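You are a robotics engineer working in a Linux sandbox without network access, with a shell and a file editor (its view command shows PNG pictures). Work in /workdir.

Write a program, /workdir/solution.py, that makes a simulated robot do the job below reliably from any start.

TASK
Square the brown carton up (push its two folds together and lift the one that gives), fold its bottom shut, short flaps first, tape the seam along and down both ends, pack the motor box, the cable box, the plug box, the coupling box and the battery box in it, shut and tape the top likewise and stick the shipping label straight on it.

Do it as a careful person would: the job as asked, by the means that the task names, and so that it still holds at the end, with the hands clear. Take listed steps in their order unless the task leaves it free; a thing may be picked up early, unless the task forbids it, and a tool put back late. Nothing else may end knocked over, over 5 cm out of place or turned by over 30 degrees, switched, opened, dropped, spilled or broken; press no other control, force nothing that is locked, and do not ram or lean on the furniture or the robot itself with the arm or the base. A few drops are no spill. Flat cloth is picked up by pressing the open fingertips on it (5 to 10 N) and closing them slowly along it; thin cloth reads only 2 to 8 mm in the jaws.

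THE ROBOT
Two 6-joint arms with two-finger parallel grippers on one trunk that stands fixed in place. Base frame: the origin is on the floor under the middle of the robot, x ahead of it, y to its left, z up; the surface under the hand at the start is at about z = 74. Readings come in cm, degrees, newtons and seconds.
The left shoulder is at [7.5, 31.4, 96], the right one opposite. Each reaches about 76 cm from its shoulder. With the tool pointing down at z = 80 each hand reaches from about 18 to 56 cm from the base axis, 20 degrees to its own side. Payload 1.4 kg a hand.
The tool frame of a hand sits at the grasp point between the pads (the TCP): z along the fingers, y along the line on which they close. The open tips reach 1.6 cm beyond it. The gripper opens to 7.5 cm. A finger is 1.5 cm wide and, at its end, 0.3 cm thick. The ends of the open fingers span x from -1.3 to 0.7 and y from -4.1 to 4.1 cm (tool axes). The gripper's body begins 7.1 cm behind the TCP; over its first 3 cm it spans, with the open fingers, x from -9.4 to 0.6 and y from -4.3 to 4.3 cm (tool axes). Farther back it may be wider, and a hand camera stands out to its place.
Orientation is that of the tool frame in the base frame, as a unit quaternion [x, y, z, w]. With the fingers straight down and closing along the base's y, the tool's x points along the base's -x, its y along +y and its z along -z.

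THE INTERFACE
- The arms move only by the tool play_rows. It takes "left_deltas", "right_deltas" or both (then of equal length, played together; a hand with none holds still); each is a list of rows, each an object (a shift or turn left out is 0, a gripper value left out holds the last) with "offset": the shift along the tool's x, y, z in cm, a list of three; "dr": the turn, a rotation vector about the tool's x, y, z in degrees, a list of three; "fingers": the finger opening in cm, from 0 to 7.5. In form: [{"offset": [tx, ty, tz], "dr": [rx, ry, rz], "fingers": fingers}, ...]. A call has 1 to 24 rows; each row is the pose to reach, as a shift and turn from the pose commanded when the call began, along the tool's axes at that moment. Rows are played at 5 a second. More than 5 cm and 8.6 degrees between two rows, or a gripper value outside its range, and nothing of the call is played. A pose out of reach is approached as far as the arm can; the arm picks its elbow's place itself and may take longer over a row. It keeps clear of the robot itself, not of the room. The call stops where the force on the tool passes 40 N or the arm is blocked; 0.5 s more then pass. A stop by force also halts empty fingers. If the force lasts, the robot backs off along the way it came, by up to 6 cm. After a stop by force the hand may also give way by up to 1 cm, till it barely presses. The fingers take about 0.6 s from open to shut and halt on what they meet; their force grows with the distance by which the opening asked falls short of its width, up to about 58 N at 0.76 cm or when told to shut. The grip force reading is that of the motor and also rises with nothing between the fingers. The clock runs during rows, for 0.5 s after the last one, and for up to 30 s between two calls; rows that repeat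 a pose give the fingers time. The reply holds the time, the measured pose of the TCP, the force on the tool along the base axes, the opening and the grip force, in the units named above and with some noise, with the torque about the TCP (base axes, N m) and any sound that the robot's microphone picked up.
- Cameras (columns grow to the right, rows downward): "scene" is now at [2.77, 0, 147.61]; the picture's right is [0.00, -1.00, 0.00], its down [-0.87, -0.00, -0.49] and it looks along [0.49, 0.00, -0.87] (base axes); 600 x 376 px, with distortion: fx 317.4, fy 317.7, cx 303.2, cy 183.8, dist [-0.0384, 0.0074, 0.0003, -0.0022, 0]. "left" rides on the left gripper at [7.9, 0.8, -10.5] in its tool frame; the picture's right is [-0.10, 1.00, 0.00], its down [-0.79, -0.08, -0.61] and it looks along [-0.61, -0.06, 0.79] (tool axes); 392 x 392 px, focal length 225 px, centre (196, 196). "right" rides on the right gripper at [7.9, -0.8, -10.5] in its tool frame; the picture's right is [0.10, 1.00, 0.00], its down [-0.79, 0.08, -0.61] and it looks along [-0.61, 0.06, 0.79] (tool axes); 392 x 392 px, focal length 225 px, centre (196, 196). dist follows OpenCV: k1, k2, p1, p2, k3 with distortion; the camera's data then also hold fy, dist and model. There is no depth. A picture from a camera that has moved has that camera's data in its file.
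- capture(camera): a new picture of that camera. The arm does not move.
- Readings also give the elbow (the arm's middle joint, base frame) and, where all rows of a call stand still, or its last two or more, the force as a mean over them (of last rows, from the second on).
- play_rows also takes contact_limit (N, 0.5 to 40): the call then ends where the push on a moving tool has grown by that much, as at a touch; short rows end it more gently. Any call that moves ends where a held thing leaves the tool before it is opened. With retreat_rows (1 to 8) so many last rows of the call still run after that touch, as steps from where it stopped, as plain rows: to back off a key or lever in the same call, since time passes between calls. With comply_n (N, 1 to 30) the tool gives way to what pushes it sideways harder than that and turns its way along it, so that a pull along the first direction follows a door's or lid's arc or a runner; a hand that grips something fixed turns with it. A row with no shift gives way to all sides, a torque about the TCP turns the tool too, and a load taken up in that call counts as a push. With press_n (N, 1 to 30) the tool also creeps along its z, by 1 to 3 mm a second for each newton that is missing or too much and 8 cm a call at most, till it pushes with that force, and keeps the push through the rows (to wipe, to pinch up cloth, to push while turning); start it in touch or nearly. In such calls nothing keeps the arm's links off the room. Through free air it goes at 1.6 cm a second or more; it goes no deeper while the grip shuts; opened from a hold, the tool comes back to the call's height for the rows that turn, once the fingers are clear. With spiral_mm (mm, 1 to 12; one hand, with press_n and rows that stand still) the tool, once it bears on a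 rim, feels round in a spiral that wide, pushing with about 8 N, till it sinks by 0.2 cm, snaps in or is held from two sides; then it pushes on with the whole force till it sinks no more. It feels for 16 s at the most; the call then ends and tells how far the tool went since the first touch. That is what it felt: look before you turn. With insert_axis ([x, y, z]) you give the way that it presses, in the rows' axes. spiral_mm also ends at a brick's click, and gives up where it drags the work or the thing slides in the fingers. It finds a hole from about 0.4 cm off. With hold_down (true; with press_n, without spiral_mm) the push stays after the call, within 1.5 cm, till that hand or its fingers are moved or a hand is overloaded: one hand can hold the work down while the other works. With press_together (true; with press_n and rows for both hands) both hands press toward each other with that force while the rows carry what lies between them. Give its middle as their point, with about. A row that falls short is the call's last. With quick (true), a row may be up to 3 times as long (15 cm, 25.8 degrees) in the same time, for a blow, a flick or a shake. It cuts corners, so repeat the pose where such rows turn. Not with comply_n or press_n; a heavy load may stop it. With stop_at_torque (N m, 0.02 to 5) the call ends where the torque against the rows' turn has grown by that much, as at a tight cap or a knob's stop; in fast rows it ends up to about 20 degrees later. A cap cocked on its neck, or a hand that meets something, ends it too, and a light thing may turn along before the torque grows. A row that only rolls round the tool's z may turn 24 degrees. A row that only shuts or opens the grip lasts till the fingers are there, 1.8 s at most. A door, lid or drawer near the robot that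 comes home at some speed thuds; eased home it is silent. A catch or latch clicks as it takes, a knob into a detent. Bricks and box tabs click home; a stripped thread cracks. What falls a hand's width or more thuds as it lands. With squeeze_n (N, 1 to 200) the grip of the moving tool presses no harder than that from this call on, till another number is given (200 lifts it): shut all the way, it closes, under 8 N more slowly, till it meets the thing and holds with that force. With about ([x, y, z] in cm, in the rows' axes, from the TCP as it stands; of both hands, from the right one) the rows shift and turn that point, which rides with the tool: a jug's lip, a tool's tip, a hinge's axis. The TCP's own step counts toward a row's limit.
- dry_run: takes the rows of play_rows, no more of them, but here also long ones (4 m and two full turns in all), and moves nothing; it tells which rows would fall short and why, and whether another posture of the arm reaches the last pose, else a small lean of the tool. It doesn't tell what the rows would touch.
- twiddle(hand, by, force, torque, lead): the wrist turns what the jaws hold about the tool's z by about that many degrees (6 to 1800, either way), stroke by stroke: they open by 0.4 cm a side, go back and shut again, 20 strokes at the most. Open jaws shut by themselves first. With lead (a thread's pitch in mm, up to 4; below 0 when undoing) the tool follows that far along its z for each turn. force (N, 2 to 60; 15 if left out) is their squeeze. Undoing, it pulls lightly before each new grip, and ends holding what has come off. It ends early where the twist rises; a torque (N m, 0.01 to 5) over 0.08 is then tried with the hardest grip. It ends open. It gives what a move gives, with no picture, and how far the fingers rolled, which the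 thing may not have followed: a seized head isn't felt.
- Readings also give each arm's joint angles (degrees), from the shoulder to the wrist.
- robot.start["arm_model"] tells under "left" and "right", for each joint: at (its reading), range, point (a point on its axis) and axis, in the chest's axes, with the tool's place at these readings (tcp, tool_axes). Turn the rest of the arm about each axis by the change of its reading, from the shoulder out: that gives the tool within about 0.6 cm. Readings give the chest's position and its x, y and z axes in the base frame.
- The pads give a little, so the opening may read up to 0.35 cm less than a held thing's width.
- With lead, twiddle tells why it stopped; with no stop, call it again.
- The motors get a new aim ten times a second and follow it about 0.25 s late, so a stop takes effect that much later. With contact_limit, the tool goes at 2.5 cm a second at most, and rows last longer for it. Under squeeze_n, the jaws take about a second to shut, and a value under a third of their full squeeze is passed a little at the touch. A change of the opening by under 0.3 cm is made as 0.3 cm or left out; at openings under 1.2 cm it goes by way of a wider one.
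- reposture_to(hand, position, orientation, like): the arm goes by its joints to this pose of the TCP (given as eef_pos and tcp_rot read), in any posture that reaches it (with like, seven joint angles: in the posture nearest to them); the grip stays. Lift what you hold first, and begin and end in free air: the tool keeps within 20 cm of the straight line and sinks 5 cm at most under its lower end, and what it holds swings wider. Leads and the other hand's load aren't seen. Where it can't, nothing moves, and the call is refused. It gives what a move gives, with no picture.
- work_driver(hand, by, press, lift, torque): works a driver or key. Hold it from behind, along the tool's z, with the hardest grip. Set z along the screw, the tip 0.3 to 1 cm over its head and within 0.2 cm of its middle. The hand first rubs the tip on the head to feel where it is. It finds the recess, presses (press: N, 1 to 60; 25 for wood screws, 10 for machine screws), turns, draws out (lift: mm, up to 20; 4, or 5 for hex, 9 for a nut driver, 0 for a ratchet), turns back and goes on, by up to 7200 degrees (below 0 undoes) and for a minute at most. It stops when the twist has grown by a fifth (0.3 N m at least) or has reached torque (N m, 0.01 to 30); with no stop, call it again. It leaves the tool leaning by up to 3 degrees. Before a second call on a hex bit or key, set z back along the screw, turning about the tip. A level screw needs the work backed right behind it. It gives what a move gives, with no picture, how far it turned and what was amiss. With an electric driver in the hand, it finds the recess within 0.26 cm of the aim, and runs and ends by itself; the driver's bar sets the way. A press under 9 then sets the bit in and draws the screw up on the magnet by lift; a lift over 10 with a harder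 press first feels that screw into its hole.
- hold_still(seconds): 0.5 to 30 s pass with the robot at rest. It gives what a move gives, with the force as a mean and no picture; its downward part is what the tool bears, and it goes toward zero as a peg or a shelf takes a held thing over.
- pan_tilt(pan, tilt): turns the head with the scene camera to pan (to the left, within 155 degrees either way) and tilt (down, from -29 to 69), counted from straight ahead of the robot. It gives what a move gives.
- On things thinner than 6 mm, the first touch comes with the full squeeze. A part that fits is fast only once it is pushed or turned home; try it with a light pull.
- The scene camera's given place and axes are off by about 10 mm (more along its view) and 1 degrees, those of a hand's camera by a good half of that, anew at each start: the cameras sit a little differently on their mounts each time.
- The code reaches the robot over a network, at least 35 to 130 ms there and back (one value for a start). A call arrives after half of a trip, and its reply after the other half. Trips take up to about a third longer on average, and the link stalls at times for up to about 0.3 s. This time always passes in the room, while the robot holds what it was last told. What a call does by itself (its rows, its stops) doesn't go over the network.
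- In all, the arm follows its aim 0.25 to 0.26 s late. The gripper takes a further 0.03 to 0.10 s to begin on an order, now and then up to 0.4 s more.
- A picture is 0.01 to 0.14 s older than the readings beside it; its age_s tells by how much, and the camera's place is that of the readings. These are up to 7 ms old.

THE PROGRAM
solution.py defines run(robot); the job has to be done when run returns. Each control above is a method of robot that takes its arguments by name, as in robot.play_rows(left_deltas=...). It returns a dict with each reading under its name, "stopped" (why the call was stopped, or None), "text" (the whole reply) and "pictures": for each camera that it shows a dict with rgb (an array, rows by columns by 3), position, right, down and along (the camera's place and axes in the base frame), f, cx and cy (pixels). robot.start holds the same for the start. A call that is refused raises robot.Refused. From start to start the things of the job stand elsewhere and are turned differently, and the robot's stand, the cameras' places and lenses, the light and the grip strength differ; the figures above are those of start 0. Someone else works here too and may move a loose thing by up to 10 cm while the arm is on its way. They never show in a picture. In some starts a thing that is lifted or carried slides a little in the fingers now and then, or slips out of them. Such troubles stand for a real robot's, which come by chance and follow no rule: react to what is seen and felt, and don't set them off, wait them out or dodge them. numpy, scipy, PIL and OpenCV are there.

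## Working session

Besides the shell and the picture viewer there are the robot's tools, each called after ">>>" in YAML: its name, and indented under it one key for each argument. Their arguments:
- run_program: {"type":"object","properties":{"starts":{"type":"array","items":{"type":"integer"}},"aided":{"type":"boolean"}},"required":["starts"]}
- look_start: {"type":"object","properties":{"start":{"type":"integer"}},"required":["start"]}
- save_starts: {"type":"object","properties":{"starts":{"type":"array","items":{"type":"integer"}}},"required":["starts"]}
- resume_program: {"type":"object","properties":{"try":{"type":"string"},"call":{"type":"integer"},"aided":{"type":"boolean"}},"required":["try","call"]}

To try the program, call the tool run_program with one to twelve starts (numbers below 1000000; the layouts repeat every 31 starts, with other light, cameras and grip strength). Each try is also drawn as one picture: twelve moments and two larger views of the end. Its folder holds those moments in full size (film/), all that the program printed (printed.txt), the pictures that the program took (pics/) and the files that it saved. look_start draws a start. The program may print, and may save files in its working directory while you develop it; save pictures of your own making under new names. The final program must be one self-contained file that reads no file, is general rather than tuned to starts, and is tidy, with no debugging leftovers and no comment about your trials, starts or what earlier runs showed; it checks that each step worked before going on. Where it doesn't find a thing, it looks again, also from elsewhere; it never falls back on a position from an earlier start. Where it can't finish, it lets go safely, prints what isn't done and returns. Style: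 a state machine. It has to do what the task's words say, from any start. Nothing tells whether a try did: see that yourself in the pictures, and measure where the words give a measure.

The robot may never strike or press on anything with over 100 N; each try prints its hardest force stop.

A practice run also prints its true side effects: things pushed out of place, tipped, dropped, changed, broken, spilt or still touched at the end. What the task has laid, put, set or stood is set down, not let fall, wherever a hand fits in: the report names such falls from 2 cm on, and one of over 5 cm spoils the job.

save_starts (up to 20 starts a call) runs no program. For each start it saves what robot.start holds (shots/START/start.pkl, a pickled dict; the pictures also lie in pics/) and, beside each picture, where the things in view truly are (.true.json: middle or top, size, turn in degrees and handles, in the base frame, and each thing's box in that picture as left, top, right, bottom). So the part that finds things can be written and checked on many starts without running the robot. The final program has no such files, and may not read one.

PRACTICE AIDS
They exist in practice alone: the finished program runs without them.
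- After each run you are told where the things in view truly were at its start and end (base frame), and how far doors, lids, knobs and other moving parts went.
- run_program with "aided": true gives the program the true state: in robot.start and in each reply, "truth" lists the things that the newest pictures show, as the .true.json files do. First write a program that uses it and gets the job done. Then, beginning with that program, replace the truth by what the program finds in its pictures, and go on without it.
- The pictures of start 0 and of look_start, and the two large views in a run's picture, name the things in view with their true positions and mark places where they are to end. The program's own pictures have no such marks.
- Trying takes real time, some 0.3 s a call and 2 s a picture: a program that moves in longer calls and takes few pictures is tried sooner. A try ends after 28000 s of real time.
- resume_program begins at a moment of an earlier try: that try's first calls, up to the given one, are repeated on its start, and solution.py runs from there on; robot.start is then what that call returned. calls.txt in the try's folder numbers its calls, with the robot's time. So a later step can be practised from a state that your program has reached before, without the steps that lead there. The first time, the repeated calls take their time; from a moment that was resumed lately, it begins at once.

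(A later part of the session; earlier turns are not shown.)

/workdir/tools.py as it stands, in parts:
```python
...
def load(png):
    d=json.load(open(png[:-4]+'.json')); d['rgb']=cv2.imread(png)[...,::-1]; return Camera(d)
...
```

```bash
cd /workdir; cat src/dev.py exp/sq.py exp/pk.py exp/tp.py exp/ta.py
```

```text
import pickle, sys, time, os, glob, copy
np.set_printoptions(precision=2, suppress=True, linewidth=160)
CAM = {"left": (vec(7.9, 0.8, -10.5)), "right": vec(7.9, -0.8, -10.5)}
_init, _play = Rig.__init__, Rig.play
def _key(g):
    return np.array([g.time/1.2, *g.reply['left_eef_pos'], *g.reply['right_eef_pos']])
def mark(g, tag='', **extra):
    """checkpoint: a resume at the last play_rows call restores this state"""
    rec = dict(key=_key(g), tag=tag, state={k: copy.deepcopy(v) for k, v in g.__dict__.items() if k not in ('robot','reply','arm','now','force','opening','time','truth','room')}, room=copy.deepcopy((g.room.things,g.room.held)))
    with open('log2.pkl', 'ab') as f: pickle.dump(rec, f)
def records(path):
    out = []
    with open(path, 'rb') as f:
        while True:
            try: out.append(pickle.load(f))
            except EOFError: return out
def play(g, *a, **k):
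    ok = _play(g, *a, **k); mark(g); return ok
Rig.play = play
def init(g, robot):
    _init(g, robot)
    if g.time > 0:
        for p in sorted(glob.glob('/workdir/runs/*/log2.pkl'))[::-1][:60]:
            hit = [r for r in records(p) if np.abs(r['key'] - _key(g)).max() < 0.12]
            if hit:
                g.__dict__.update(hit[-1]['state'])
                if 'room' in hit[-1]: g.room.things,g.room.held=hit[-1]['room']
                mark(g); return
        print('NO CMD RECORD')
Rig.__init__ = init

def look_pose(rig, hand, target, along, dist, up=16, low=79):
    best = None
    along = unit(along)
    ref = unit(np.cross(along, Z + 0.01 * X))
    for a in range(0, 360, 10):
        R = tool(along, turn(along, a) @ ref) @ turn(Y, up)
        T = pose(np.asarray(target) - along * dist - R @ CAM[hand], R)
        q, m = rig.arm[hand].ik(T)
        if m > 4 and T[2, 3] > low:
            cost = abs(q[5]) + abs(q[4] - 90) - 2 * min(T[2, 3], 90)
            if best is None or cost < best[0]:
                best = (cost, q, T)
    return best and best[1:]

def goto(g, fingers=None, **T):
    return g.travel(T, fingers)

def state(g, tag='', hands=HANDS):
    f=lambda v,n=1: '('+' '.join('%.*f'%(n,x) for x in v)+')'
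    print(tag, 't=%.0f'%g.time, ' | '.join('%s %s e%s %.0f F%s'%(h[0], f(g.tip(h)), f(g.tip(h)-apply(g.goal[h],g.point[h])), gap(g.now[h],g.goal[h])[1], f(g.force[h],0)) for h in hands))

def carton(g, cam='scene'):
    c=g.capture(cam); T=g.truth
    s=''; P={}
    for n,t in T.items():
        if n=='brown carton': s+=' front %s yaw %s tilt %s;'%(t['centre'],t['yaw'],t['tilt'])
        elif n=='brown carton inside': s+=' in %s %s;'%(t['top'],t['yaw'])
        elif n.startswith('brown carton'): P[''.join(w[0] for w in n.split()[2:])]=t['now']
    print('   ',s,' '.join('%s=%.0f'%(k,P[k]) for k in sorted(P,key=lambda k:(len(k),k[1],k))))
    return c

def grasp(b,u=-7,flip=False,deep=0.6):
    R=turn(Y,90-b).T@tool(-Z,X if flip else -X)
    return pose(vec(u,-1.6,0)+R[:,2]*deep,R)
ROLLER=vec(14.1,-5,0)
def gunpose(p,s,gam):
    g=math.radians(gam); u=math.cos(g)*s-math.sin(g)*Z; v=-math.sin(g)*s-math.cos(g)*Z
    R=np.column_stack([u,v,np.cross(u,v)]); return pose(p-R@ROLLER,R)
def up(T,z): return pose(vec(0,0,z))@T
def gun(g,cam='scene'):
    g.capture(cam); t=g.truth.get('red tape gun'); print('   gun',t and {k:t[k] for k in ('centre','yaw','tilt','handles')})
    return t and pose(t['centre'],turn(Z,t['yaw']))
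def tframe(g, show=True):
    """true carton frame: x = toward the left wall, z = toward the top"""
    if show: carton(g)
    else: g.capture('scene')
    T=g.truth; B='brown carton '
    th=getattr(g,'tth',90)
    for s in ('left','right','back'):
        if B+s+' wall' in T: th=T[B+s+' wall']['now']; th=180-th if s=='back' else th
    g.tth=th
    d=vec(-cos(th),sin(th),0); n=vec(sin(th),cos(th),0)
    W={'front':-8.5*d-0.15*Y,'back':8.5*d+0.15*Y,'left':12*X+0.17*n,'right':-12*X-0.17*n}
    a,b=[],[]
    for s,w in W.items():
        k=B+s+' wall' if s!='front' else B[:-1]
        if k in T: a.append(w); b.append(T[k]['centre'])
        for e,sg in (('top',1),('bottom',-1)):
            k=B+s+' '+e+' flap'
            if k in T: a.append(w+Z*sg*(4.7 if s in('left','right') else 5.1)); b.append(T[k]['pivot'])
    a,b=np.array(a),np.array(b,float)
    if len(a)<3 or np.linalg.svd(a-a.mean(0))[1][1]<1:
        if B+'inside' not in T or B[:-1] not in T: print('no walls'); return getattr(g,'tF',None)
        c=vec(*T[B+'inside']['top'])-4.5*Z; z=Z if c[2]<80 else -Z; c[2]=T[B[:-1]]['centre'][2]
        y=turn(Z,T[B[:-1]]['yaw'])@Y; y*=np.sign(y@(c-T[B[:-1]]['centre']))
        return pose(c,np.column_stack([np.cross(y,z),y,z]))
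    R=Rot.align_vectors(b-b.mean(0),a-a.mean(0))[0].as_matrix()
    g.tF=pose(b.mean(0)-R@a.mean(0),R)
    return g.tF

PARK=vec(-50,0,110,60,90,0)
FLAPS={'left':(12*X,X,4.7,16.2),'right':(-12*X,-X,4.7,16.2),'front':(-8.7*Y,-Y,5.1,24),'back':(8.7*Y,Y,5.1,24)}
def carton_blocks(F, ang):
    B=[block(F,(24.4,17.8,10.2))]
    if F[2,2]>0.9 and ang.get(('left','top'),0)<30: B=[block(F@pose(p),(0.4,17.8,10.2) if p[0] else (24.4,0.4,10.2)) for p in (12.15*X,-12.15*X,8.7*Y,-8.7*Y)]
    for s,(p,n,h,w) in FLAPS.items():
        for e,sg in (('top',1),('bottom',-1)):
            a=ang.get((s,e),0); d=sg*Z*cos(a)-n*sin(a); t=np.cross(Z,n)
            B.append(block(F@pose(p+sg*h*Z+4.25*d,np.column_stack([d,t,np.cross(d,t)])),(8.5,w,0.4)))
    return B
def world(g, show=True):
    F=tframe(g,show); T=g.truth
    ang=g.__dict__.setdefault('tang',{})
    for s in FLAPS:
        for e in ('top','bottom'):
            if 'brown carton %s %s flap'%(s,e) in T: ang[s,e]=T['brown carton %s %s flap'%(s,e)]['now']
    if F is not None: g.room.things['carton']=carton_blocks(F,ang)
    for n,t in T.items():
        if n.endswith('box') or n in('red tape gun','carton leaflet'):
            if n!=getattr(g,'holding',''): g.room.things[n]=[block(pose(t['centre'],turn(Z,t['yaw'])),t['size'])]
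        if n=='shipping label': g.room.things.setdefault('feeder',[block(pose(vec(*t['centre'][:2],77.7),turn(Z,t['yaw'])),(11,15,7.6))])
    return F
def dry(g,h,*Ts):
    D=[inv(g.sent[h])@T for T in Ts]
    r=g.robot.dry_run(**{h+'_deltas':[dict(offset=d[:3,3].tolist(),dr=rotvec(d[:3,:3]).tolist()) for d in D]})
    print('dry',r['text'][:700].replace('\n',' | '))
_read=Rig.read
def read(g,reply):
    if 'heard' in reply: g.__dict__.setdefault('sounds',[]).append(reply['heard'])
    return _read(g,reply)
Rig.read=read
def sounds(g):
    s=g.__dict__.get('sounds',[]); g.sounds=[]; return s
def view(g,h,target,normal,dist=25,px=(196,110),n=150000):
    rng=np.random.default_rng(1); arm=g.arm[h]
    Q=rng.uniform(np.maximum(arm.lo+5,(-90,-50,15,-90,10,-150)),np.minimum(arm.hi-5,(90,80,160,90,170,150)),(n,6))
    _,tcp,R=arm.frames(Q); c=tcp+R@CAM[h]; d=target-c; L=np.linalg.norm(d,axis=1); d/=L[:,None]
    al=unit(vec(-0.61,-0.06*SIDE[h],0.79)+(px[1]-196)/225*vec(-0.79,0,-0.61)+(px[0]-196)/225*Y)
    cost=np.degrees(np.arccos(np.clip(((R@al)*d).sum(1),-1,1)))+np.abs(L-dist)*1.5+0.5*np.degrees(np.arccos(np.clip(-d@unit(normal),-1,1)))
    i=np.argsort(cost)[:400]; ok=g.gauge(h)(Q[i]).min((1,2))>2.5
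    print('view',cost[i[ok][0]]); return Q[i[ok][0]]
_cap=Rig.capture
def capture(g,name):
    reply=g.robot.capture(camera=name); g.truth={t["name"]: t for t in reply.get("truth", [])}
    seen=g.__dict__.setdefault('seen',{}); seen.update(g.truth)
    pickle.dump(({**g.robot.start,**g.reply,'pictures':None},{k:v for k,v in seen.items() if k in g.truth or 'carton' not in k},reply["pictures"][name]),open('last.pkl','wb'))
    return Camera(reply["pictures"][name])
Rig.capture=capture
def square(g, C, shift=10):
    lean=lambda a: tool(vec(0,sin(a),-cos(a)), -X)
    P = lambda y,z,a: C@tip(vec(0,y,z),lean(a))
    R = C[:3,:3]
    goto(g,{'left':0,'right':0},left=P(13.5,8,-28),right=P(-30.5,8,0))
    g.follow({'left':[P(13.5,1.5,-28)],'right':[P(-30.5,1.5,0)]},step=1.5)
    g.follow({'left':[P(13.5,0.2,-28)],'right':[P(-30.5,0.2,0)]},step=0.5,push={'left':-1*Z,'right':-1*Z})
    g.follow({'left':[P(12.3,0.2,-28)],'right':[P(-28.8,0.3,0)]},step=0.5,push={'left':R@vec(0,-4,-1),'right':R@vec(0,4,0)})
    def at(*steps):
        L,Rr,FL,FR=[],[],[],[]
        for th,f,s,dep,rl,al,ar in steps:
            A=vec(0,12.3-rl*cos(th),0.2+rl*sin(th)); r=17-dep*(th>90); B=vec(0,-11.8-r*cos(th)-0.15*dep,r*sin(th)-dep*(th<=90)-0.3); d=R@unit(A-B)*f
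            L.append(P(A[1]-s,A[2],-al)); Rr.append(P(B[1]-s,B[2],ar)); FL.append(-d-(2*Z if rl==0 else 0*Z)); FR.append(d)
        g.follow({'left':L,'right':Rr},step=1.2,deg=4,push={'left':FL,'right':FR}); state(g,th)
    at((9,10,0,0,0,28,0),(9,22,0,0,0,28,0)); carton(g)
    at((20,10,0,0,0,28,0),(32,6,0,0,0,28,0),(45,4,0,0.5,0,28,0),(60,3,0,1.5,0,28,0),(75,3,0,2.5,0,28,0)); carton(g)
    at((80,2,0,2.5,1.5,30,0),(90,2,shift,2.5,2,36,0)); carton(g)
    at((105,3,shift,3,4,52,10),(120,3,shift,3,5,62,20),(137,6,shift,3,6,68,25)); carton(g)
    g.robot.hold_still(seconds=3)
    at((120,1,shift,3,5,62,20),(100,0,shift,3,5,62,10)); carton(g)
    g.follow({'left':[pose(R@vec(0,5,2))@g.goal['left']],'right':[pose(R@vec(0,-9,0))@g.goal['right']]},step=1)

def flip(g, c, half, z0, z1, squeeze=7, to=None, rad=16, span=0):
    """c: centre xy; squeeze along y"""
    side={'left':1,'right':-1}; to=c if to is None else to
    def Q(h,p,ang,gap,p0,a,cam):
        s=side[h]; R=turn(Y,ang+p0)@tool(vec(cos(a),-s*sin(a),0), -Z)
        return tip(p+Y*s*(half+gap),R)
    p0=vec(*c,z0); p1=vec(*to,z1)
    top=74+rad+1.5
    path=[(vec(*c,z0+2),0),(vec(*c,top-1),20),(vec(*(np.add(c,to)/2),top),50),(vec(*to,top),70),(p1+Z*1,90)]
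    m,best=max((min(g.arm[h].ik(Q(h,p,an,gp,*o))[1] for h in HANDS for p,an,gp in [(p0,0,3),(p0,0,0),(p1,90,4),(p1,90,0)]+[(*x,0) for x in path]),o) for o in [(k,a,cam) for k in range(20,50,3) for a in (36,42) for cam in (1,)])
    print('flip',m,best)
    P=lambda h,p,ang,gap=0: Q(h,p,ang,gap,*best)
    goto(g,{h:span for h in HANDS},**{h:P(h,p0+4*Z,0,4) for h in HANDS})
    g.follow({h:[P(h,p0,0,3),P(h,p0,0,0)] for h in HANDS},step=1,push={h:[NONE,-side[h]*squeeze*Y] for h in HANDS}); state(g,'hold'); carton(g)
    g.follow({h:[P(h,p,an) for p,an in path] for h in HANDS},step=1.5,deg=5); state(g,'over'); carton(g)
    g.follow({h:[P(h,p1-0.3*Z,90)] for h in HANDS},step=0.5)
    g.follow({h:[P(h,p1-0.3*Z,90,0.3),P(h,p1,90,4)] for h in HANDS},step=1,push={h:NONE for h in HANDS}); state(g,'let go')
def hang(g, p0, half, top, p1, squeeze=6, a=38, spin=(60,100), show=True):
    side={'left':1,'right':-1}
    def P(h,p,ang,gap=0):
        s=side[h]; return tip(p+Y*s*(half+gap),turn(Y,ang)@tool(vec(cos(a),-s*sin(a),0), -Z))
    def tilt(tag):
        if show: F=tframe(g,False); print(tag,'up',F[:3,2],'x',F[:3,0],'c',F[:3,3],'grip',apply(inv(F),g.tip('left')),apply(inv(F),g.tip('right')),g.tth)
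    s0,s1=spin
    goto(g,{h:0 for h in HANDS},**{h:P(h,p0+3*Z,s0,3) for h in HANDS})
    g.follow({h:[P(h,p0,s0,1.5),P(h,p0,s0,0),P(h,p0,s0,0)] for h in HANDS},step=1,push={h:[NONE,NONE,-side[h]*squeeze*Y] for h in HANDS}); tilt('hold')
    for t in (0.33,0.66,1):
        p=p0+(p1-p0)*t; p[2]=p0[2]+(top-p0[2])*t
        g.follow({h:[P(h,p,s0+(s1-s0)*t)] for h in HANDS},step=1,deg=5); tilt(t)
    g.follow({h:[P(h,p1+0.3*Z,s1)] for h in HANDS},step=0.7); tilt('down')
    g.follow({h:[P(h,p1,s1,0.3),P(h,p1,s1,4)] for h in HANDS},step=1,push={h:NONE for h in HANDS}); tilt('free')
def fold2(g, c, half, zh, angles, r=6.0, tag=''):
    side={'left':1,'right':-1}
    def P(h,phi):
        s=side[h]; a=np.interp(phi,(0,90,140),(58,35,22))
        p=vec(c[0],c[1]+s*half,zh)+r*vec(0,-s*sin(phi),cos(phi))+0.3*vec(0,s*cos(phi),sin(phi))
        return tip(p,tool(vec(0,-s*sin(a),-cos(a)),s*Y))
    print(tag,[round(g.arm[h].ik(P(h,a))[1]) for h in HANDS for a in angles])
    return P
def crease(g, c, out, half, zh, top, leans, r=6.0, f=3.0, hold=5, extra=0, psi={'left':0,'right':0}):
    """both hands fold two opposite flaps; out: direction to the left hand's flap"""
    def P(h,phi):
        o=SIDE[h]*out; a=np.interp(phi,*leans)
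        p=vec(c[0],c[1],zh)+o*half+r*(Z*cos(phi)-o*sin(phi))+0.25*(o*cos(phi)+Z*sin(phi))
        o=turn(Z,psi[h])@o
        return tip(p,tool(-o*sin(a)-Z*cos(a),o))
    N=lambda h,phi: -(SIDE[h]*out*cos(phi)+Z*sin(phi))*f*min(1,phi/40+0.2)
    goto(g,{h:0 for h in HANDS},**{h:pose(SIDE[h]*4*out)@P(h,0) for h in HANDS})
    g.follow({h:[P(h,-3)] for h in HANDS},step=1.5)
    for lo,hi in ((0,top/2),(top/2,top)):
        A=np.linspace(lo,hi,6)
        g.follow({h:[P(h,b) for b in A] for h in HANDS},step=1,push={h:[N(h,b) for b in A] for h in HANDS}); state(g,hi); carton(g)
    if extra: g.follow({h:[P(h,top)] for h in HANDS},push={h:N(h,top)*(1+extra/f) for h in HANDS})
    g.robot.hold_still(seconds=hold); carton(g)
    g.follow({h:[P(h,b) for b in np.linspace(top,0,8)[1:]] for h in HANDS},step=2,push={h:NONE for h in HANDS})
    g.follow({h:[pose(SIDE[h]*4*out+2*Z)@g.goal[h]] for h in HANDS})
def yaw(g,F,angle,to):
    c=F[:3,3]; h='left'
    Rz=lambda a: pose(c+(vec(*to,c[2])-c)*a/angle,turn(Z,a))@pose(-c)
    y=F[:3,0]*np.sign(F[1,0]); x=np.cross(y,Z)
    T=pose(c-8.7*x+9*y+10.5*Z,tool(-y*cos(38)-Z*sin(38),-Z))
    g.travel({'right':PARK,'left':pose(7*y)@T},{h:5})
    g.follow({h:[T]},step=1.5); g.grip({h:0},4)
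    g.follow({h:[Rz(a)@up(T,0.4) for a in np.linspace(0,angle,10)]},step=1.5,deg=4)
    g.grip({h:4}); g.follow({h:[g.goal[h]@pose(vec(0,0,-7))]})
GUNBALLS=np.array([(3,0.75,0,6.2),(9.5,-2.5,0,3.2),(13.7,-4.3,0,3.3),(-4,-1.6,0,2),(-8,-1.6,0,1.6),(-11,-1.6,0,1.6),(-14.3,-1.6,0,1.6)])
def hold_gun(g,GR,w=4.5):
    h='right'; B=inv(GR); g.holding='red tape gun'; g.room.things.pop('red tape gun',None)
    g.room.held[h]=np.column_stack([apply(B,GUNBALLS[:,:3]),GUNBALLS[:,3]]); g.load[h]=(w,apply(B,vec(2.5,0,0))); g.point[h]=apply(B,ROLLER); g.GR=GR
def free_gun(g):
    h='right'; g.holding=''; g.room.held[h]=np.zeros((0,4)); g.load[h]=(0,NONE); g.point[h]=TIP
def take_gun(g):
    h='right'; g.travel({'right':PARK,'left':PARK}); G0=gun(g); world(g,False)
    GR=grasp(90,-6.5); T=G0@GR
    g.travel({h:up(T,9)},{h:5.5}); g.follow({h:[T]},step=1.5); state(g,'at',[h]); g.grip({h:0},4); hold_gun(g,GR)
    g.follow({h:[up(T,4)]},step=1); state(g,'lift',[h]); gun(g)
    G1=pose(vec(38,-40,76.9),turn(Z,55)); T=G1@GR
    g.follow({h:[up(T,4),up(T,0.2)]},step=1.5); state(g,'down',[h]); free_gun(g); g.grip({h:5.5},3); g.follow({h:[up(T,10)]})
    G1=gun(g); world(g,False); GR=grasp(75,-5.5,True,1.2); T=G1@GR
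    g.travel({h:T@pose((0,0,-8))}); g.follow({h:[T]},step=1.5); state(g,'at',[h]); g.grip({h:0},4); hold_gun(g,GR); print(g.opening)
    g.follow({h:[up(T,10)]},step=1); state(g,'lift',[h]); gun(g); g.capture(h)
def noise(g):
    if 'heard' in g.reply: print('   >>',g.reply['heard'])
def gun_true(g):
    """true gun pose, roll about the handle line from the readings"""
    g.capture('scene'); t=g.truth.get('red tape gun')
    if not t: g.capture('right'); t=g.truth['red tape gun']
    G=g.now['right']@inv(g.GR); c=vec(*t['centre']); d=unit(t['handles'][0]-c); d0=G[:3,:3]@unit(vec(-9.3,-1.7,0))
    w=np.cross(d0,d); return pose(c,turn(w,math.degrees(math.asin(np.linalg.norm(w))))@G[:3,:3])
def score(g,h,Ts,opening=0,skip=('carton',)):
    r=[g.arm[h].ik(T) for T in Ts]; Q=np.array([q for q,_ in r]); m=min(m for _,m in r)
    c=g.gauge(h,opening,skip,alone=True)(Q).min()
    return min(m,25)+4*min(c,2.5), round(m), round(c,1)
def put_gun(g):
    h='right'; T=pose(vec(38,-40,76.9),turn(Z,55))@g.GR
    g.travel({h:up(T,8)}); g.follow({h:[up(T,0.2)]},step=1.2); free_gun(g); g.grip({h:5.5},3); g.follow({h:[T@pose((0,0,-8))]}); gun(g)
def hang2(g,a,half,p0,p1,top,spin=40,squeeze=6,lean=38):
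    f=np.cross(a,Z)
    def P(h,p,ang,gap=0):
        s=SIDE[h]; return tip(p+a*s*(half+gap),turn(a,ang)@tool(f*cos(lean)-s*a*sin(lean),-Z))
    hi=vec(*p1[:2],top); s0={}
    for h in HANDS:
        sc,s0[h]=max((score(g,h,[P(h,p0+3*Z,k,3),P(h,p0,k),P(h,hi,k),P(h,hi,k+spin),P(h,p1,k+spin),P(h,p1,k+spin,4)],skip=('carton','table','trunk')),k) for k in range(0,120,5)); print(h,sc,s0[h])
    def tilt(tag):
        F=tframe(g,False); print(tag,'up',F[:3,2],'x',F[:3,0],'c',F[:3,3],'grip',apply(inv(F),g.tip('left')),apply(inv(F),g.tip('right')))
    g.travel({h:P(h,p0+3*Z,s0[h],3) for h in HANDS},{h:0 for h in HANDS})
    g.follow({h:[P(h,p0,s0[h],1.5),P(h,p0,s0[h]),P(h,p0,s0[h])] for h in HANDS},step=1,push={h:[NONE,NONE,-SIDE[h]*squeeze*a] for h in HANDS}); tilt('hold')
    for t in (0.33,0.66,1):
        g.follow({h:[P(h,p0+(hi-p0)*t,s0[h])] for h in HANDS},step=1,deg=5); tilt(t)
    g.follow({h:[P(h,hi,s0[h]+spin)] for h in HANDS},step=1,deg=5); tilt('spun')
    g.follow({h:[P(h,p1+0.3*Z,s0[h]+spin)] for h in HANDS},step=0.7); tilt('down')
    g.follow({h:[P(h,p1,s0[h]+spin,0.3),P(h,p1,s0[h]+spin,4)] for h in HANDS},step=1,push={h:NONE for h in HANDS}); tilt('free')
def box(g,n,cam='scene'):
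    g.capture(cam); t=g.truth[n+' box']; return pose(t['centre'],turn(Z,t['yaw'])),vec(*t['size'])
def drag(g,n,lean,roll,f,dist=8,beyond=0.7):
    h='left'; B,size=box(g,n); d=unit((B[:3,3]-g.arm[h].base)*(1,1,0)); p=B[:3,3]+Z*(size[2]/2-max(0,beyond)/math.tan(math.radians(lean)))+d*(beyond+(size[:2]/2/(np.abs(d@B[:3,:2])+1e-6)).min())
    R=tool(d*sin(lean)-Z*cos(lean),-d)@turn(Z,roll); P=lambda a,z: tip(p+d*a+Z*z,R)
    g.travel({h:P(0,3)},{h:0}); g.follow({h:[P(0,0.3),P(0,0.1)]},step=1,push={h:[NONE,-f*Z]})
    g.follow({h:[P(-dist,0.1)]},step=1); state(g,'drag',[h]); g.follow({h:[P(-dist,0.3),P(-dist,4)]},push={h:NONE},step=1)
    B2,_=box(g,n); print(n,'moved',B2[:3,3]-B[:3,3],g.truth[n+' box']['yaw'],g.truth[n+' box']['tilt'])
def box_grip(size,k,lean,off=0):
    R=turn(Z,90*k)@tool(vec(sin(lean),0,-cos(lean)),-X)
    return pose(turn(Z,90*k)@vec(off,0,max(size[2]-1.0,1.6*cos(lean)+0.7)-size[2]/2),R)
SLOT={'battery':(9,-3.6,1),'plug':(6.8,3.6,0),'coupling':(3.6,-3.6,0),'motor':(-4.6,3.6,0),'cable':(-5.3,-3.6,0)}
def carry(g,n,B,size,GR,goal,over):
    h='left'; k=int(abs(GR[0,1])>0.7); w=size[1-k]; T=B@GR; g.room.things.pop(n+' box',None)
    g.travel({h:T@pose((0,0,-6))},{h:min(7.5,w+2.5)}); g.follow({h:[T]},step=1.5); g.settle([h]); state(g,'at',[h]); g.grip({h:0},4,squeeze_n=20)
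    g.room.held[h]=np.array([(*apply(inv(GR),vec(x,0,0)),3) for x in np.linspace(-1,1,3)*max(0,size[0]/2-2.5)])
    g.follow({h:[up(T@pose((0,0,-4)),3)]},step=1.5); print(n,'open',g.opening[h]); 
    g.travel({h:over[0]@GR}); g.follow({h:[P@GR for P in over[1:]]+[up(goal@GR,1)]},step=1.5); g.settle([h]); g.follow({h:[goal@GR]},step=0.5); state(g,'set',[h])
    g.grip({h:w+0.8},3); g.room.held[h]=np.zeros((0,4)); g.follow({h:[P@GR for P in over[::-1]]},step=2)
def pack(g,n,depth=0):
    h='left'; F=world(g); B,size=box(g,n); x=F[:3,0]*np.sign(F[0,0]); C=pose(vec(*F[:2,3],74.8),np.column_stack([x,np.cross(Z,x),Z]))
    sx,sy,k0=SLOT[n]; best=[]
    for k in (k0,k0+2):
        for lean in {'battery':(30,35),'plug':(20,25,30),'coupling':(5,10,15,20),'motor':(-10,-5,0),'cable':(-10,-5,0)}[n]:
            for off in ((0,2) if size[0]>10 else (0,)):
                GR=box_grip(size,k,lean,off); w=size[1-k%2]
                for j in ((4-k)%4,):
                    S=lambda x,y,z: C@pose((x,y,z+size[2]/2),turn(Z,90*j))
                    over=[C@pose((0,0,21+size[2]/2),turn(Y,-max(0,20-lean))@turn(Z,90*j)),S(sx*0.3,0,14),S(sx*0.6,sy*0.5,7),S(sx,sy,4.8)]
                    a=score(g,h,[B@GR,B@GR@pose((0,0,-6))],w+2,skip=('table',n+' box','trunk')); b=score(g,h,[P@GR for P in over+[S(sx,sy,0)]],0,skip=('table','trunk'))
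                    best.append((min(a[0],b[0])+0.01*b[0],k,lean,off,j,a,b,GR,S(sx,sy,0),over))
    best.sort(key=lambda r:-r[0]); print(n,best[0][:7])
    if best[0][0]<0:
        opts=[]
        for k in range(4):
            if size[1-k%2]>6.1: continue
            for lean in (0,20,30,40,50):
                GR=box_grip(size,k,lean); a=score(g,h,[B@GR,B@GR@pose((0,0,-6))],size[1-k%2]+2,skip=('table',n+' box','trunk'))
                for x,y in ((48,30),(45,45)):
                    S=pose((x,y,74+size[2]/2),turn(Z,10+90*k0))@pose(NONE,turn(Z,90*((k-k0)//2*2)))
                    b=score(g,h,[S@GR,up(S@GR,6)],size[1-k%2]+2,skip=('table',n+' box','trunk')); opts.append((min(a[0],b[0]),k,lean,GR,S,[up(S,5)]))
        opts.sort(key=lambda r:-r[0]); print('stage',opts[0][:3]); carry(g,n,B,size,*opts[0][3:]); g.travel({h:PARK})
        if isinstance(g.robot.start,dict) and type(g.robot).__name__=='Mock': g.robot.truth[n+' box'].update(centre=opts[0][4][:3,3],yaw=rotvec(opts[0][4][:3,:3])[2])
        return pack(g,n,depth+1) if depth<1 else None
    carry(g,n,B,size,*best[0][7:]); g.travel({h:PARK}); F=world(g)
    if n+' box' in g.truth: B,_=box(g,n); print('  ->',apply(inv(C),B[:3,3]),rotvec(C[:3,:3].T@B[:3,:3]),g.truth[n+' box']['tilt'])
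def level(F):
    x=unit(F[:3,0]*(1,1,0))*np.sign(F[0,0]); return pose(F[:3,3],np.column_stack([x,np.cross(Z,x),Z]))
def bring(g,F,to,ang,lift=0.4,push=0):
    h='left'; C=level(F); D=pose(vec(*to,C[2,3]),turn(Z,ang))
    GR=pose((-2,8.7,11.3),tool(vec(sin(30),0,-cos(30)),-X))
    g.travel({h:C@GR@pose((0,0,-6))},{h:5}); g.follow({h:[C@GR]},step=1.5); g.grip({h:0},4,squeeze_n=200)
    g.follow({h:[up(blend(C,D,t)@GR,lift) for t in np.linspace(0,1,6)]},step=1.5,deg=4); state(g,'moved',[h])
    g.grip({h:4}); g.follow({h:[g.goal[h]@pose(vec(0,0,-7))]})
    if type(g.robot).__name__=='Mock':
        for t in g.robot.truth.values():
            for k in ('centre','top','pivot'):
                if k in t and 'carton' in t['name']: t[k]=apply(D@inv(C),t[k])
def aim(heading,lean,roll=0):
    d=turn(Z,heading)@X; return tool(d*sin(lean)-Z*cos(lean),-d*cos(lean)-Z*sin(lean))@turn(Z,roll)
HINGE={'far':(vec(12.15,0,4.5),X),'near':(vec(-12.15,0,4.5),-X),'right':(vec(0,-8.7,4.9),-Y),'left':(vec(0,8.7,4.9),Y)}
def flap_path(C,flap,keys,angles,f,along=0):
    """keys: (angle, r, heading, lean, roll)"""
    p,o=HINGE[flap]; K=np.array(keys,float); T,F=[],[]
    for a in angles:
        r,hd,lean,roll=(np.interp(a,K[:,0],K[:,i]) for i in range(1,5)); n=o*cos(a)+Z*sin(a)
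        T.append(C@tip(p+r*(Z*cos(a)-o*sin(a))+0.25*n+along*np.cross(Z,o),aim(hd,lean,roll))); F.append(-C[:3,:3]@n*f*np.clip(a/40+0.2,0,1))
    return T,F
def fold1(g,h,C,flap,keys,top,f=3,hold=3):
    T,F=flap_path(C,flap,keys,np.linspace(-3,top,9),f); o=C[:3,:3]@HINGE[flap][1]
    print(h,flap,score(g,h,T))
    g.travel({h:pose(3*o)@T[0]},{h:0}); g.follow({h:T},step=1.2,push={h:F}); state(g,'top',[h]); g.robot.hold_still(seconds=hold); carton(g)
    T,F=flap_path(C,flap,keys,np.linspace(top,50,4)[1:],0)
    g.follow({h:T+[up(T[-1],5)]},step=2,push={h:NONE}); world(g)
def apart(g,L,R,op=(0,0)):
    QL=np.array([g.angles('left',T) for T in L]); QR=np.array([g.angles('right',T) for T in R])
    return g.room.gauge('left',op[0],g.room.balls('right',QR,op[1]))(QL)[...,-1].min(1)
def regrip_gun(g):
    h='right'; G1=gun(g); world(g,False); GR=grasp(75,-5.5,True,1.2); T=G1@GR
    g.travel({h:T@pose((0,0,-8))},{h:5.5}); g.follow({h:[T]},step=1.5); g.grip({h:0},4,squeeze_n=200); hold_gun(g,GR); print(g.opening)
    g.follow({h:[up(T,10)]},step=1)
def tape(g,C,ztop):
    h='right'; s=-C[:3,0]; n=C[:3,1]; top=vec(*C[:2,3],ztop); S=pose(top,np.column_stack([s,np.cross(Z,s),Z]))
    G=lambda ds,dz,gam: gunpose(top+s*ds+Z*dz,s,gam)@g.GR
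    def go(*steps):
        ok=g.follow({h:[G(*x[:3]) for x in steps]},step=1,deg=3,push={h:[s*x[3]+Z*x[4] for x in steps]}); hd=sounds(g)
        T=inv(S)@gun_true(g); t=g.truth.get('brown carton inside')
        print(steps[-1],'roller',apply(inv(S),g.tip(h)),'true',apply(T,ROLLER),'%.0f'%math.degrees(math.atan2(-T[2,0],T[0,0])),hd,t and (t['top'],t['yaw']))
        if not ok: raise Trouble('stopped')
    print([round(g.arm[h].ik(G(*x))[1]) for x in ((-17,-4,92),(-13.5,2,92),(-4,1,100),(4,1,120),(11,1,148),(13.5,-5.5,150),(21,0,125))])
    g.travel({h:G(-17,-4.5,92)}); g.settle([h]); GR=inv(gun_true(g))@g.now[h]; print(gap(GR,g.GR),rotvec(g.GR[:3,:3].T@GR[:3,:3])); hold_gun(g,GR)
    L=lambda z,ds=7: tip(top+s*ds+Z*z,tool(-s*cos(55)-Z*sin(55),-Z))
    g.travel({'left':L(8)},{'left':7.5}); g.follow({'left':[L(4),L(0.1),L(0)]},step=1,push={'left':[NONE,-8*Z,-14*Z]}); state(g,'hold'); carton(g)
    go((-15,-5.3,92,0,0),(-13.6,-5.3,92,0,0),(-13.5,-5.3,92,6,0))
    go((-13.5,-1.5,92,6,2),(-13.5,0.5,92,5,2),(-13.0,1.8,94,3,2),(-11.5,1.8,96,1,0),(-11.5,1.25,96,2,-7))
    go((-8,1.25,100,2,-8),(-3,1.25,100,2,-8)); carton(g)
    g.follow({'left':[L(0),L(5),pose(n*14)@L(7)]},push={'left':NONE},step=2); g.grip({'left':0},1); carton(g)
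    go((4,1.25,120,1,-8),(11,1.25,148,0,-7))
    L=lambda ds,dn,z: tip(top+ds*s+dn*n+Z*z,tool(vec(0,-sin(55),-cos(55)),-Z))
    g.travel({'left':L(-3,8,4)}); g.follow({'left':[L(-1,1,1.5),L(-1,1,0.2),L(-1,1,0)]},step=1,push={'left':[NONE,NONE,-14*Z]}); state(g)
    go((12.3,1.25,150,0,-5),(13.3,0.6,150,-1,-3),(13.5,-1.5,150,-2,-1),(13.5,-1.8,150,-7,0))
    go((13.5,-5.5,150,-8,-1))
    go((13.5,-5.5,150,0,0),(17,-5.5,143,0,0),(23,-4,120,0,0))
    g.follow({'left':[up(g.goal['left'],5)]},push={'left':NONE})
```

```bash
cd /workdir; for f in e14 e15 e22 e25 e28 e31; do echo "# $f"; cat exp/$f.py; done; cat mock.py mk.sh tools.py lastpics.py; tail -5 runs/061*/calls.txt; ls runs/061*/ runs/061*/pics; cat runs/061*/printed.txt
```

```text
# e14
def run(robot):
    g = Rig(robot)
    F=world(g); c=F[:3,3]
    g.follow({h:[pose(SIDE[h]*4*Y)@g.goal[h]] for h in HANDS})
    crease(g,c,F[:3,0]*np.sign(F[1,0]),12.15,92.3,152,((0,90,150),(58,35,15)),r=5.5)
    F=world(g); yaw(g,F,89); F=world(g); c=F[:3,3]
    crease(g,c,F[:3,1]*np.sign(F[1,1]),8.7,92.7,92,((0,90),(58,35)),r=6.5,f=4,extra=4)
    F=world(g)
# e15
def run(robot):
    g = Rig(robot)
    F=world(g); yaw(g,F,56,(43,0)); F=world(g); c=F[:3,3]
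    crease(g,c,F[:3,1]*np.sign(F[1,1]),8.7,92.7,92,((0,90),(60,35)),r=7,f=4.5,extra=4,psi={'left':40,'right':0})
    F=world(g)
    take_gun(g); F=world(g); c=F[:3,3]; s=-F[:3,0]*np.sign(F[0,0]); h='right'
    top=vec(c[0],c[1],92.9)
    G=lambda ds,dz,gam: gunpose(top+s*ds+Z*dz,s,gam)@g.GR
    g.travel({h:G(-17,-3,92)}); state(g,'pre',[h]); gun(g); print(apply(g.now[h]@inv(g.GR),NONE))
    g.settle([h]); state(g,'pre',[h]); gun(g); print(apply(g.now[h]@inv(g.GR),NONE))
    L=lambda z: tip(top+s*7+Z*z,tool(-s*cos(55)-Z*sin(55),-Z))
    g.travel({'left':L(8)},{'left':7.5}); g.follow({'left':[L(4),L(0.1),L(0)]},step=1,push={'left':[NONE,-8*Z,-14*Z]}); state(g,'hold'); carton(g); g.capture('left')
# e22
def run(robot):
    g = Rig(robot); h='right'
    F=world(g); put_gun(g); F=world(g); c=F[:3,3]
    a=F[:3,1]*np.sign(F[1,1]); f=np.cross(a,Z)
    p0=c-2.5*f-4.2*Z
    hang2(g,a,8.9,p0,vec(*(c+2.5*f)[:2],74+5.5+4.2),93)
    g.travel({'left':PARK,'right':PARK}); world(g)
# e25
def run(robot):
    g = Rig(robot); g.room.things['trunk']=[block(pose((4,0,82)),(24,84,14)),block(pose((-5,0,120)),(8,8,70))]
    F=world(g); C=level(F); print(C[:3,3],rotvec(C[:3,:3])); a=C[:3,0]
    K={'right':('far',[(0,7,105,40,90),(60,6,105,20,90),(118,6,105,10,90)]),'left':('near',[(0,6.5,0,60,0),(80,6,0,45,0),(118,6,0,35,0)])}
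    def both(A,f=4):
        P={h:flap_path(C,*K[h],A,f) for h in HANDS}; print('apart',apart(g,P['left'][0],P['right'][0]))
        g.follow({h:P[h][0] for h in HANDS},step=1,push={h:P[h][1] for h in HANDS}); state(g,A[-1]); carton(g)
    g.travel({h:pose(-SIDE[h]*3*a)@flap_path(C,*K[h],[0],0)[0][0] for h in HANDS},{h:0 for h in HANDS})
    both(np.linspace(-3,40,4)); both(np.linspace(50,116,5),3); g.robot.hold_still(seconds=3)
    both(np.linspace(100,50,3),0); g.follow({h:[up(g.goal[h],5)] for h in HANDS})
    C=level(world(g)); g.travel({'left':PARK})
    R=tool(X*sin(48)-Z*cos(48),Z)
    P=lambda z: C@tip(vec(6.6,-3.0,4.7+z),R)
    print(score(g,'right',[P(0),P(6)]))
    g.travel({'right':P(7)},{'right':0}); g.point['right']=vec(-4.8,0,-2.5)
    g.follow({'right':[P(3),P(-0.3)]},step=1,push={'right':[NONE,-3*Z]}); state(g,'both',['right']); carton(g)
    g.follow({'right':[P(-2.8),P(-2.8)]},step=1,push={'right':[-7*Z,-14*Z]}); state(g,'both',['right']); carton(g)
    keys=[(0,7,-50,60,0),(90,7,-50,45,0)]
    T,Fs=flap_path(C,'left',keys,np.linspace(-3,58,5),7); print(score(g,'left',T),apart(g,T,[P(-2.8)]*5))
    g.travel({'left':pose(C[:3,1]*3)@T[0]},{'left':0}); g.follow({'left':T},step=1.2,push={'left':Fs}); state(g,'55'); carton(g); g.capture('left')
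    g.follow({'right':[P(3),P(11)]},push={'right':NONE},step=1.5); carton(g); g.point['right']=TIP
    T,Fs=flap_path(C,'left',keys,np.linspace(58,90,4),7); g.follow({'left':T},step=1.2,push={'left':Fs}); g.follow({'left':T[-1:]},push={'left':-14*Z}); C=level(world(g))
    keys2=[(0,7,90,60,0),(90,7,90,42,0)]
    T,Fs=flap_path(C,'right',keys2,np.linspace(-3,92,8),7); print(score(g,'right',T),apart(g,[g.goal['left']]*8,T))
    g.travel({'right':pose(-C[:3,1]*3)@T[0]}); g.follow({'right':T},step=1.2,push={'right':Fs}); 
    g.follow({h:[g.goal[h]] for h in HANDS},push={h:-10*Z for h in HANDS}); g.robot.hold_still(seconds=3); carton(g)
    A=np.linspace(92,20,5)
    g.follow({'left':flap_path(C,'left',keys,A,0)[0],'right':flap_path(C,'right',keys2,A,0)[0]},push={h:NONE for h in HANDS},step=2)
    g.follow({h:[pose(SIDE[h]*4*C[:3,1]+2*Z)@g.goal[h]] for h in HANDS}); world(g)
# e28
def run(robot):
    g = Rig(robot); g.room.things['trunk']=Room(g.arm).things['trunk']
    C=level(world(g)); a=C[:3,0]; n=C[:3,1]
    P=lambda z,lean=49: C@tip(vec(7.8,3.6,4.7+z),aim(0,lean,5))
    g.travel({'left':P(8)},{'left':0}); g.point['left']=vec(3,0,-3)
    g.follow({'left':[P(4)]},step=1); g.settle(['left'])
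    g.follow({'left':[P(0),P(-2.2),P(-2.2)]},step=1,push={'left':[-3*Z,-9*Z,-13*Z]}); state(g,'both',['left']); carton(g)
    keys=[(0,7.5,90,65,0),(90,7,90,45,0)]
    T,Fs=flap_path(C,'right',keys,[-3,8,20,35,48,60],7.5,5); Fs=[unit(f)*k for f,k in zip(Fs,(0,4,7.5,7.5,7.5,7.5))]; print(score(g,'right',T),apart(g,[P(-2.2)]*6,T))
    g.travel({'right':pose(-n*3)@T[0]},{'right':0}); g.follow({'right':T[:1]}); g.settle(['right']); state(g,'pre',['right'])
    dry(g,'right',*[pose(n*k)@T[-1] for k in range(0,9)])
    for i in (slice(1,3),slice(3,6)):
        ok=g.follow({'right':T[i]},step=1.2,push={'right':Fs[i]}); state(g,'55'); carton(g)
        if not ok: return
    g.follow({'left':[P(-1),P(4),pose(n*3)@P(10)]},push={'left':NONE},step=1.5); carton(g); g.point['left']=TIP
    T2,Fs=flap_path(C,'right',keys,np.linspace(70,90,3),7,5); g.follow({'right':T2},step=1.2,push={'right':Fs}); g.follow({'right':T2[-1:]},push={'right':-14*Z}); C=level(world(g))
    keys2=[(0,7.5,-50,65,0),(90,7,-50,45,0)]
    T,Fs=flap_path(C,'left',keys2,[-3,8,20,35,50,65,80,91],7.5,1); Fs=[unit(f)*k for f,k in zip(Fs,(0,4)+(7.5,)*6)]; print(score(g,'left',T),apart(g,T,[g.goal['right']]*8))
    g.travel({'left':pose(n*3)@T[0]}); g.follow({'left':T[:1]}); g.settle(['left']); ok=g.follow({'left':T[1:]},step=1.2,push={'left':Fs[1:]}); state(g,'shut'); carton(g)
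    if not ok: return
    g.follow({h:[g.goal[h]] for h in HANDS},push={h:-10*Z for h in HANDS}); g.robot.hold_still(seconds=3); carton(g)
    A=np.linspace(92,20,5)
    g.follow({'left':flap_path(C,'left',keys2,A,0,1)[0],'right':flap_path(C,'right',keys,A,0,5)[0]},push={h:NONE for h in HANDS},step=2)
    g.follow({h:[pose(SIDE[h]*4*C[:3,1]+2*Z)@g.goal[h]] for h in HANDS}); world(g)
# e31
def lab(g,tag,cam='scene'):
    g.capture(cam); t=g.truth.get('shipping label'); print(tag,t and [t[k] for k in ('centre','yaw','tilt','foot_top_z')],sounds(g))
def run(robot):
    g = Rig(robot); h='right'; world(g); t=g.truth['shipping label']; L=pose(t['centre'],turn(Z,t['yaw']+90))
    g.room.things['carton']=[block(pose((44.9,-1.1,79.2),turn(Z,-35)),(24.7,17.8,10.6))]
    g.room.things['feeder']=[block(L@pose((2.6,0,-3.8)),(11,11,7.5))]
    T=L@tip(vec(-3.9,0,-0.6),aim(10,68,-90))
    g.travel({'left':view(g,'left',vec(58,-33,81),vec(0,1,0.35),28,(196,60)),h:pose((-5,0,1))@T},{h:5.5}); g.follow({h:[pose((-3.5,0,0))@T]},step=1); g.settle([h]); lab(g,'pre',h)
    g.follow({h:[T]},step=1); g.settle([h]); state(g,'at',[h]); lab(g,'at',h); g.capture('left'); g.grip({h:0},4); print(g.opening); lab(g,'shut')
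    for k in (2,5,8):
        g.follow({h:[pose((-k,0,0.8*k))@T]},step=1); state(g,k,[h]); lab(g,k); g.capture('left')
    g.capture(h)
"""kinematic stand-in for the robot: python3 mock.py RUN  (uses that run's last dumped reply and truth)"""
import sys,pickle,os,copy,numpy as np
from scipy.spatial.transform import Rotation as Rot
class Mock:
    class Refused(Exception): pass
    def __init__(s,d):
        s.start,s.truth,s.pic=pickle.load(open(d+'/last.pkl','rb')); s.r=copy.deepcopy(s.start)
    def play_rows(s,**k):
        for h in ('left','right'):
            rows=k.get(h+'_deltas')
            if rows:
                R=Rot.from_quat(s.r[h+'_tcp_rot']); s.r[h+'_eef_pos']=list(s.r[h+'_eef_pos']+R.apply(rows[-1]['offset'])); s.r[h+'_tcp_rot']=list((R*Rot.from_rotvec(rows[-1]['dr'],degrees=True)).as_quat())
                s.r[h+'_opening']=rows[-1].get('fingers',s.r[h+'_opening']); n=len(rows)
        s.r['time_s']+=0.2*n+0.7; s.r['stopped']=None; return dict(s.r)
    def capture(s,camera): return dict(truth=list(s.truth.values()),pictures={camera:s.pic})
    def dry_run(s,**k): return dict(text="")
    def hold_still(s,seconds): return dict(s.r)
if __name__=='__main__':
    os.makedirs('/tmp/mock',exist_ok=True); os.chdir('/tmp/mock'); import runpy,glob
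    runpy.run_path('/workdir/solution.py')['run'](Mock(glob.glob('/workdir/runs/%s*'%sys.argv[1])[0]))
#!/bin/bash
cd /workdir; cat src/kin.py src/plan.py src/rig.py src/dev.py "$@" > solution.py
import json, numpy as np, cv2, pickle, glob
exec(open('/workdir/src/kin.py').read()); exec(open('/workdir/src/plan.py').read()); exec(open('/workdir/src/rig.py').read())
np.set_printoptions(precision=2, suppress=True, linewidth=160)
def load(png):
    d=json.load(open(png[:-4]+'.json')); d['rgb']=cv2.imread(png)[...,::-1]; return Camera(d)
def rect(cam,F,u0,u1,v0,v1,S,grid=1):
    vv,uu=np.mgrid[v1:v0:-1/S,u0:u1:1/S]
    uv=cam.project(apply(F,np.stack([uu,vv,0*uu],-1))).astype(np.float32)
    im=cv2.remap(np.ascontiguousarray(cam.rgb[...,::-1]),uv[...,0],uv[...,1],cv2.INTER_CUBIC)
    if grid:
        for u in np.arange(np.ceil(u0),u1,grid):
            for v in np.arange(np.ceil(v0),v1,grid):
                cv2.circle(im,(int((u-u0)*S),int((v1-v)*S)),2 if u%5==0 and v%5==0 else 1,(0,255,255) if u%5==0 and v%5==0 else (255,0,0),-1)
    return im
_st=pickle.load(open('/workdir/shots/17/start.pkl','rb'))
ARM={h:Arm(_st['arm_model'][h],np.array(_st['chest position'])) for h in HANDS}

import cv2,glob,numpy as np,sys
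d=sys.argv[1]; items=[]
for a in sys.argv[2:]:
    cam,i=a.split(':'); f=sorted(glob.glob(f'runs/{d}*/pics/*_{cam}.png'))[int(i)]; im=cv2.imread(f)
    im=cv2.resize(im[50:290,190:430],(480,480),interpolation=cv2.INTER_CUBIC) if cam=='scene' else cv2.resize(im,(480,480))
    cv2.putText(im,f.split('/')[-1],(4,16),0,0.5,(0,255,255),1); items.append(im)
while len(items)>3 and len(items)%3: items.append(items[0]*0)
cv2.imwrite('view/a.png',np.vstack([np.hstack(items[k:k+3]) for k in range(0,len(items),3)]))
451 739.6 s capture
452 741.0 s play_rows
453 741.0 s capture
454 741.1 s capture
455 741.2 s capture
runs/061_start48/:
calls.txt
film
film.png
last.pkl
log2.pkl
pics
printed.txt
solution.py

runs/061_start48/pics:
504_scene.json
504_scene.png
509_right.json
509_right.png
512_right.json
512_right.png
513_left.json
513_left.png
515_scene.json
515_scene.png
517_scene.json
517_scene.png
518_left.json
518_left.png
520_scene.json
520_scene.png
521_left.json
521_left.png
523_scene.json
523_scene.png
524_left.json
524_left.png
525_right.json
525_right.png
     front [39.9, -8.2, 79.2] yaw 145.0 tilt 90; 
no walls
view 11.498543973775593
pre [[64.5, -33.0, 81.5], -90.0, 0, [81.4, 81.6]] []
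at t=735 r (60.8 -32.8 81.2) e(0.2 0.2 0.3) 1 F(-5 -1 4)
at [[64.5, -33.0, 81.5], -90.0, 0, [81.4, 81.6]] []
{'left': 0.0, 'right': 0.02}
shut [[64.8, -32.8, 82.5], -88.0, 8, [81.5, 83.4]] []
2 t=738 r (58.7 -32.7 82.4) e(0.1 0.3 -0.1) 1 F(4 -1 -5)
2 [[62.5, -32.8, 82.9], -87.0, 13, [81.5, 84.4]] []
5 t=739 r (55.8 -32.7 84.9) e(0.2 0.3 -0.0) 1 F(3 1 -4)
5 [[59.3, -32.6, 84.2], -87.0, 27, [81.5, 86.8]] []
8 t=741 r (52.6 -32.5 87.0) e(0.0 0.5 -0.3) 1 F(5 1 -4)
8 [[55.8, -32.5, 85.6], -87.0, 34, [82.2, 88.9]] []
```

```bash
cd /workdir; cat shots/17/pics/*scene*.true.json | python3 -c "
import json,sys
d=json.load(sys.stdin)
print(type(d))
for t in (d if isinstance(d,list) else d.get('things',d)): print(t)
" | cut -c1-420; ls shots/17 shots/17/pics
```

```text
<class 'dict'>
{'name': 'brown carton', 'centre': [39.0, 8.5, 74.2], 'size': [24.0, 10.1, 0.4], 'yaw': -90.0, 'tilt': 0, 'foot_top_z': [74.0, 74.3]}
{'name': 'motor box', 'centre': [26.4, 36.3, 76.1], 'size': [12.5, 5.2, 4.3], 'yaw': -177.0, 'tilt': 0, 'foot_top_z': [74.0, 78.3], 'box': [211, 229, 247, 275]}
{'name': 'brown carton inside', 'top': [34.5, 8.5, 82.8], 'size': [22.8, 15.8], 'yaw': -90.0}
{'name': 'cable box', 'centre': [61.4, 12.4, 75.8], 'size': [11.0, 5.5, 3.6], 'yaw': 146.0, 'tilt': 0, 'foot_top_z': [74.0, 77.6], 'box': [317, 179, 349, 205]}
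{'name': 'plug box', 'centre': [38.8, 33.5, 75.6], 'size': [7.0, 4.8, 3.2], 'yaw': -85.0, 'tilt': 0, 'foot_top_z': [74.0, 77.2], 'box': [244, 213, 264, 234]}
{'name': 'coupling box', 'centre': [60.5, 40.1, 76.0], 'size': [5.2, 4.2, 4.0], 'yaw': -95.0, 'tilt': 0, 'foot_top_z': [74.0, 78.0], 'box': [263, 166, 275, 178]}
{'name': 'battery box', 'centre': [65.4, 28.4, 75.3], 'size': [6.0, 3.4, 2.6], 'yaw': -27.0, 'tilt': 0, 'foot_top_z': [74.0, 76.6], 'box': [289, 166, 306, 182]}
{'name': 'shipping label', 'centre': [64.5, -33.0, 81.5], 'size': [7.6, 11.4, 0.0], 'yaw': -90.0, 'tilt': 0, 'foot_top_z': [81.4, 81.6], 'box': [454, 196, 480, 230]}
{'name': 'red tape gun', 'centre': [40.4, -35.6, 76.9], 'size': [30.7, 12.5, 5.8], 'yaw': 10.0, 'tilt': 0, 'foot_top_z': [74.0, 79.8], 'handles': [[31.5, -38.9, 76.9]], 'box': [441, 239, 502, 354]}
{'name': 'brown carton left bottom flap', 'centre': [30.0, 12.0, 74.9], 'handles': [[26.5, 9.3, 75.0]], 'moves': 'turns', 'axis': [0.0, -1.0, 0.03], 'pivot': [34.3, 12.0, 74.9], 'now': 0.0, 'shut_open': [90.0, 0.0], 'box': [276, 249, 335, 292]}
{'name': 'brown carton left wall', 'centre': [39.0, 12.0, 74.9], 'moves': 'turns', 'axis': [-1.0, 0.0, 0.0], 'pivot': [39.0, 3.5, 75.0], 'now': 2.0, 'shut_open': [90.0, 0.0], 'box': [285, 224, 344, 266]}
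{'name': 'brown carton front bottom flap', 'centre': [29.6, 8.5, 74.2], 'handles': [[26.1, 12.4, 74.2]], 'moves': 'turns', 'axis': [0.0, 1.0, 0.0], 'pivot': [33.9, 8.5, 74.2], 'now': 0.0, 'shut_open': [90.0, 0.0], 'box': [276, 267, 350, 303]}
{'name': 'brown carton left top flap', 'centre': [48.0, 12.0, 74.9], 'handles': [[51.5, 12.0, 74.9]], 'moves': 'turns', 'axis': [0.0, 1.0, -0.03], 'pivot': [43.7, 12.0, 74.9], 'now': 0.0, 'shut_open': [90.0, 0.0], 'box': [297, 206, 349, 239]}
{'name': 'brown carton front top flap', 'centre': [48.4, 8.5, 74.2], 'handles': [[51.9, 8.5, 74.2]], 'moves': 'turns', 'axis': [0.0, -1.0, 0.0], 'pivot': [44.1, 8.5, 74.2], 'now': 0.0, 'shut_open': [90.0, 0.0], 'box': [306, 205, 351, 239]}
{'name': 'brown carton right bottom flap', 'centre': [30.0, -12.0, 74.5], 'handles': [[26.5, -9.3, 74.4]], 'moves': 'turns', 'axis': [0.0, 1.0, -0.03], 'pivot': [34.3, -12.0, 74.5], 'now': -0.0, 'shut_open': [90.0, 0.0]}
{'name': 'brown carton right wall', 'centre': [39.0, -12.0, 74.5], 'moves': 'turns', 'axis': [-1.0, 0.0, 0.0], 'pivot': [39.0, -3.5, 74.3], 'now': 2.0, 'shut_open': [90.0, 0.0]}
shots/17:
pics
start.pkl

shots/17/pics:
000_left.json
000_left.png
000_left.true.json
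000_right.json
000_right.png
000_right.true.json
000_scene.json
000_scene.png
000_scene.true.json
```

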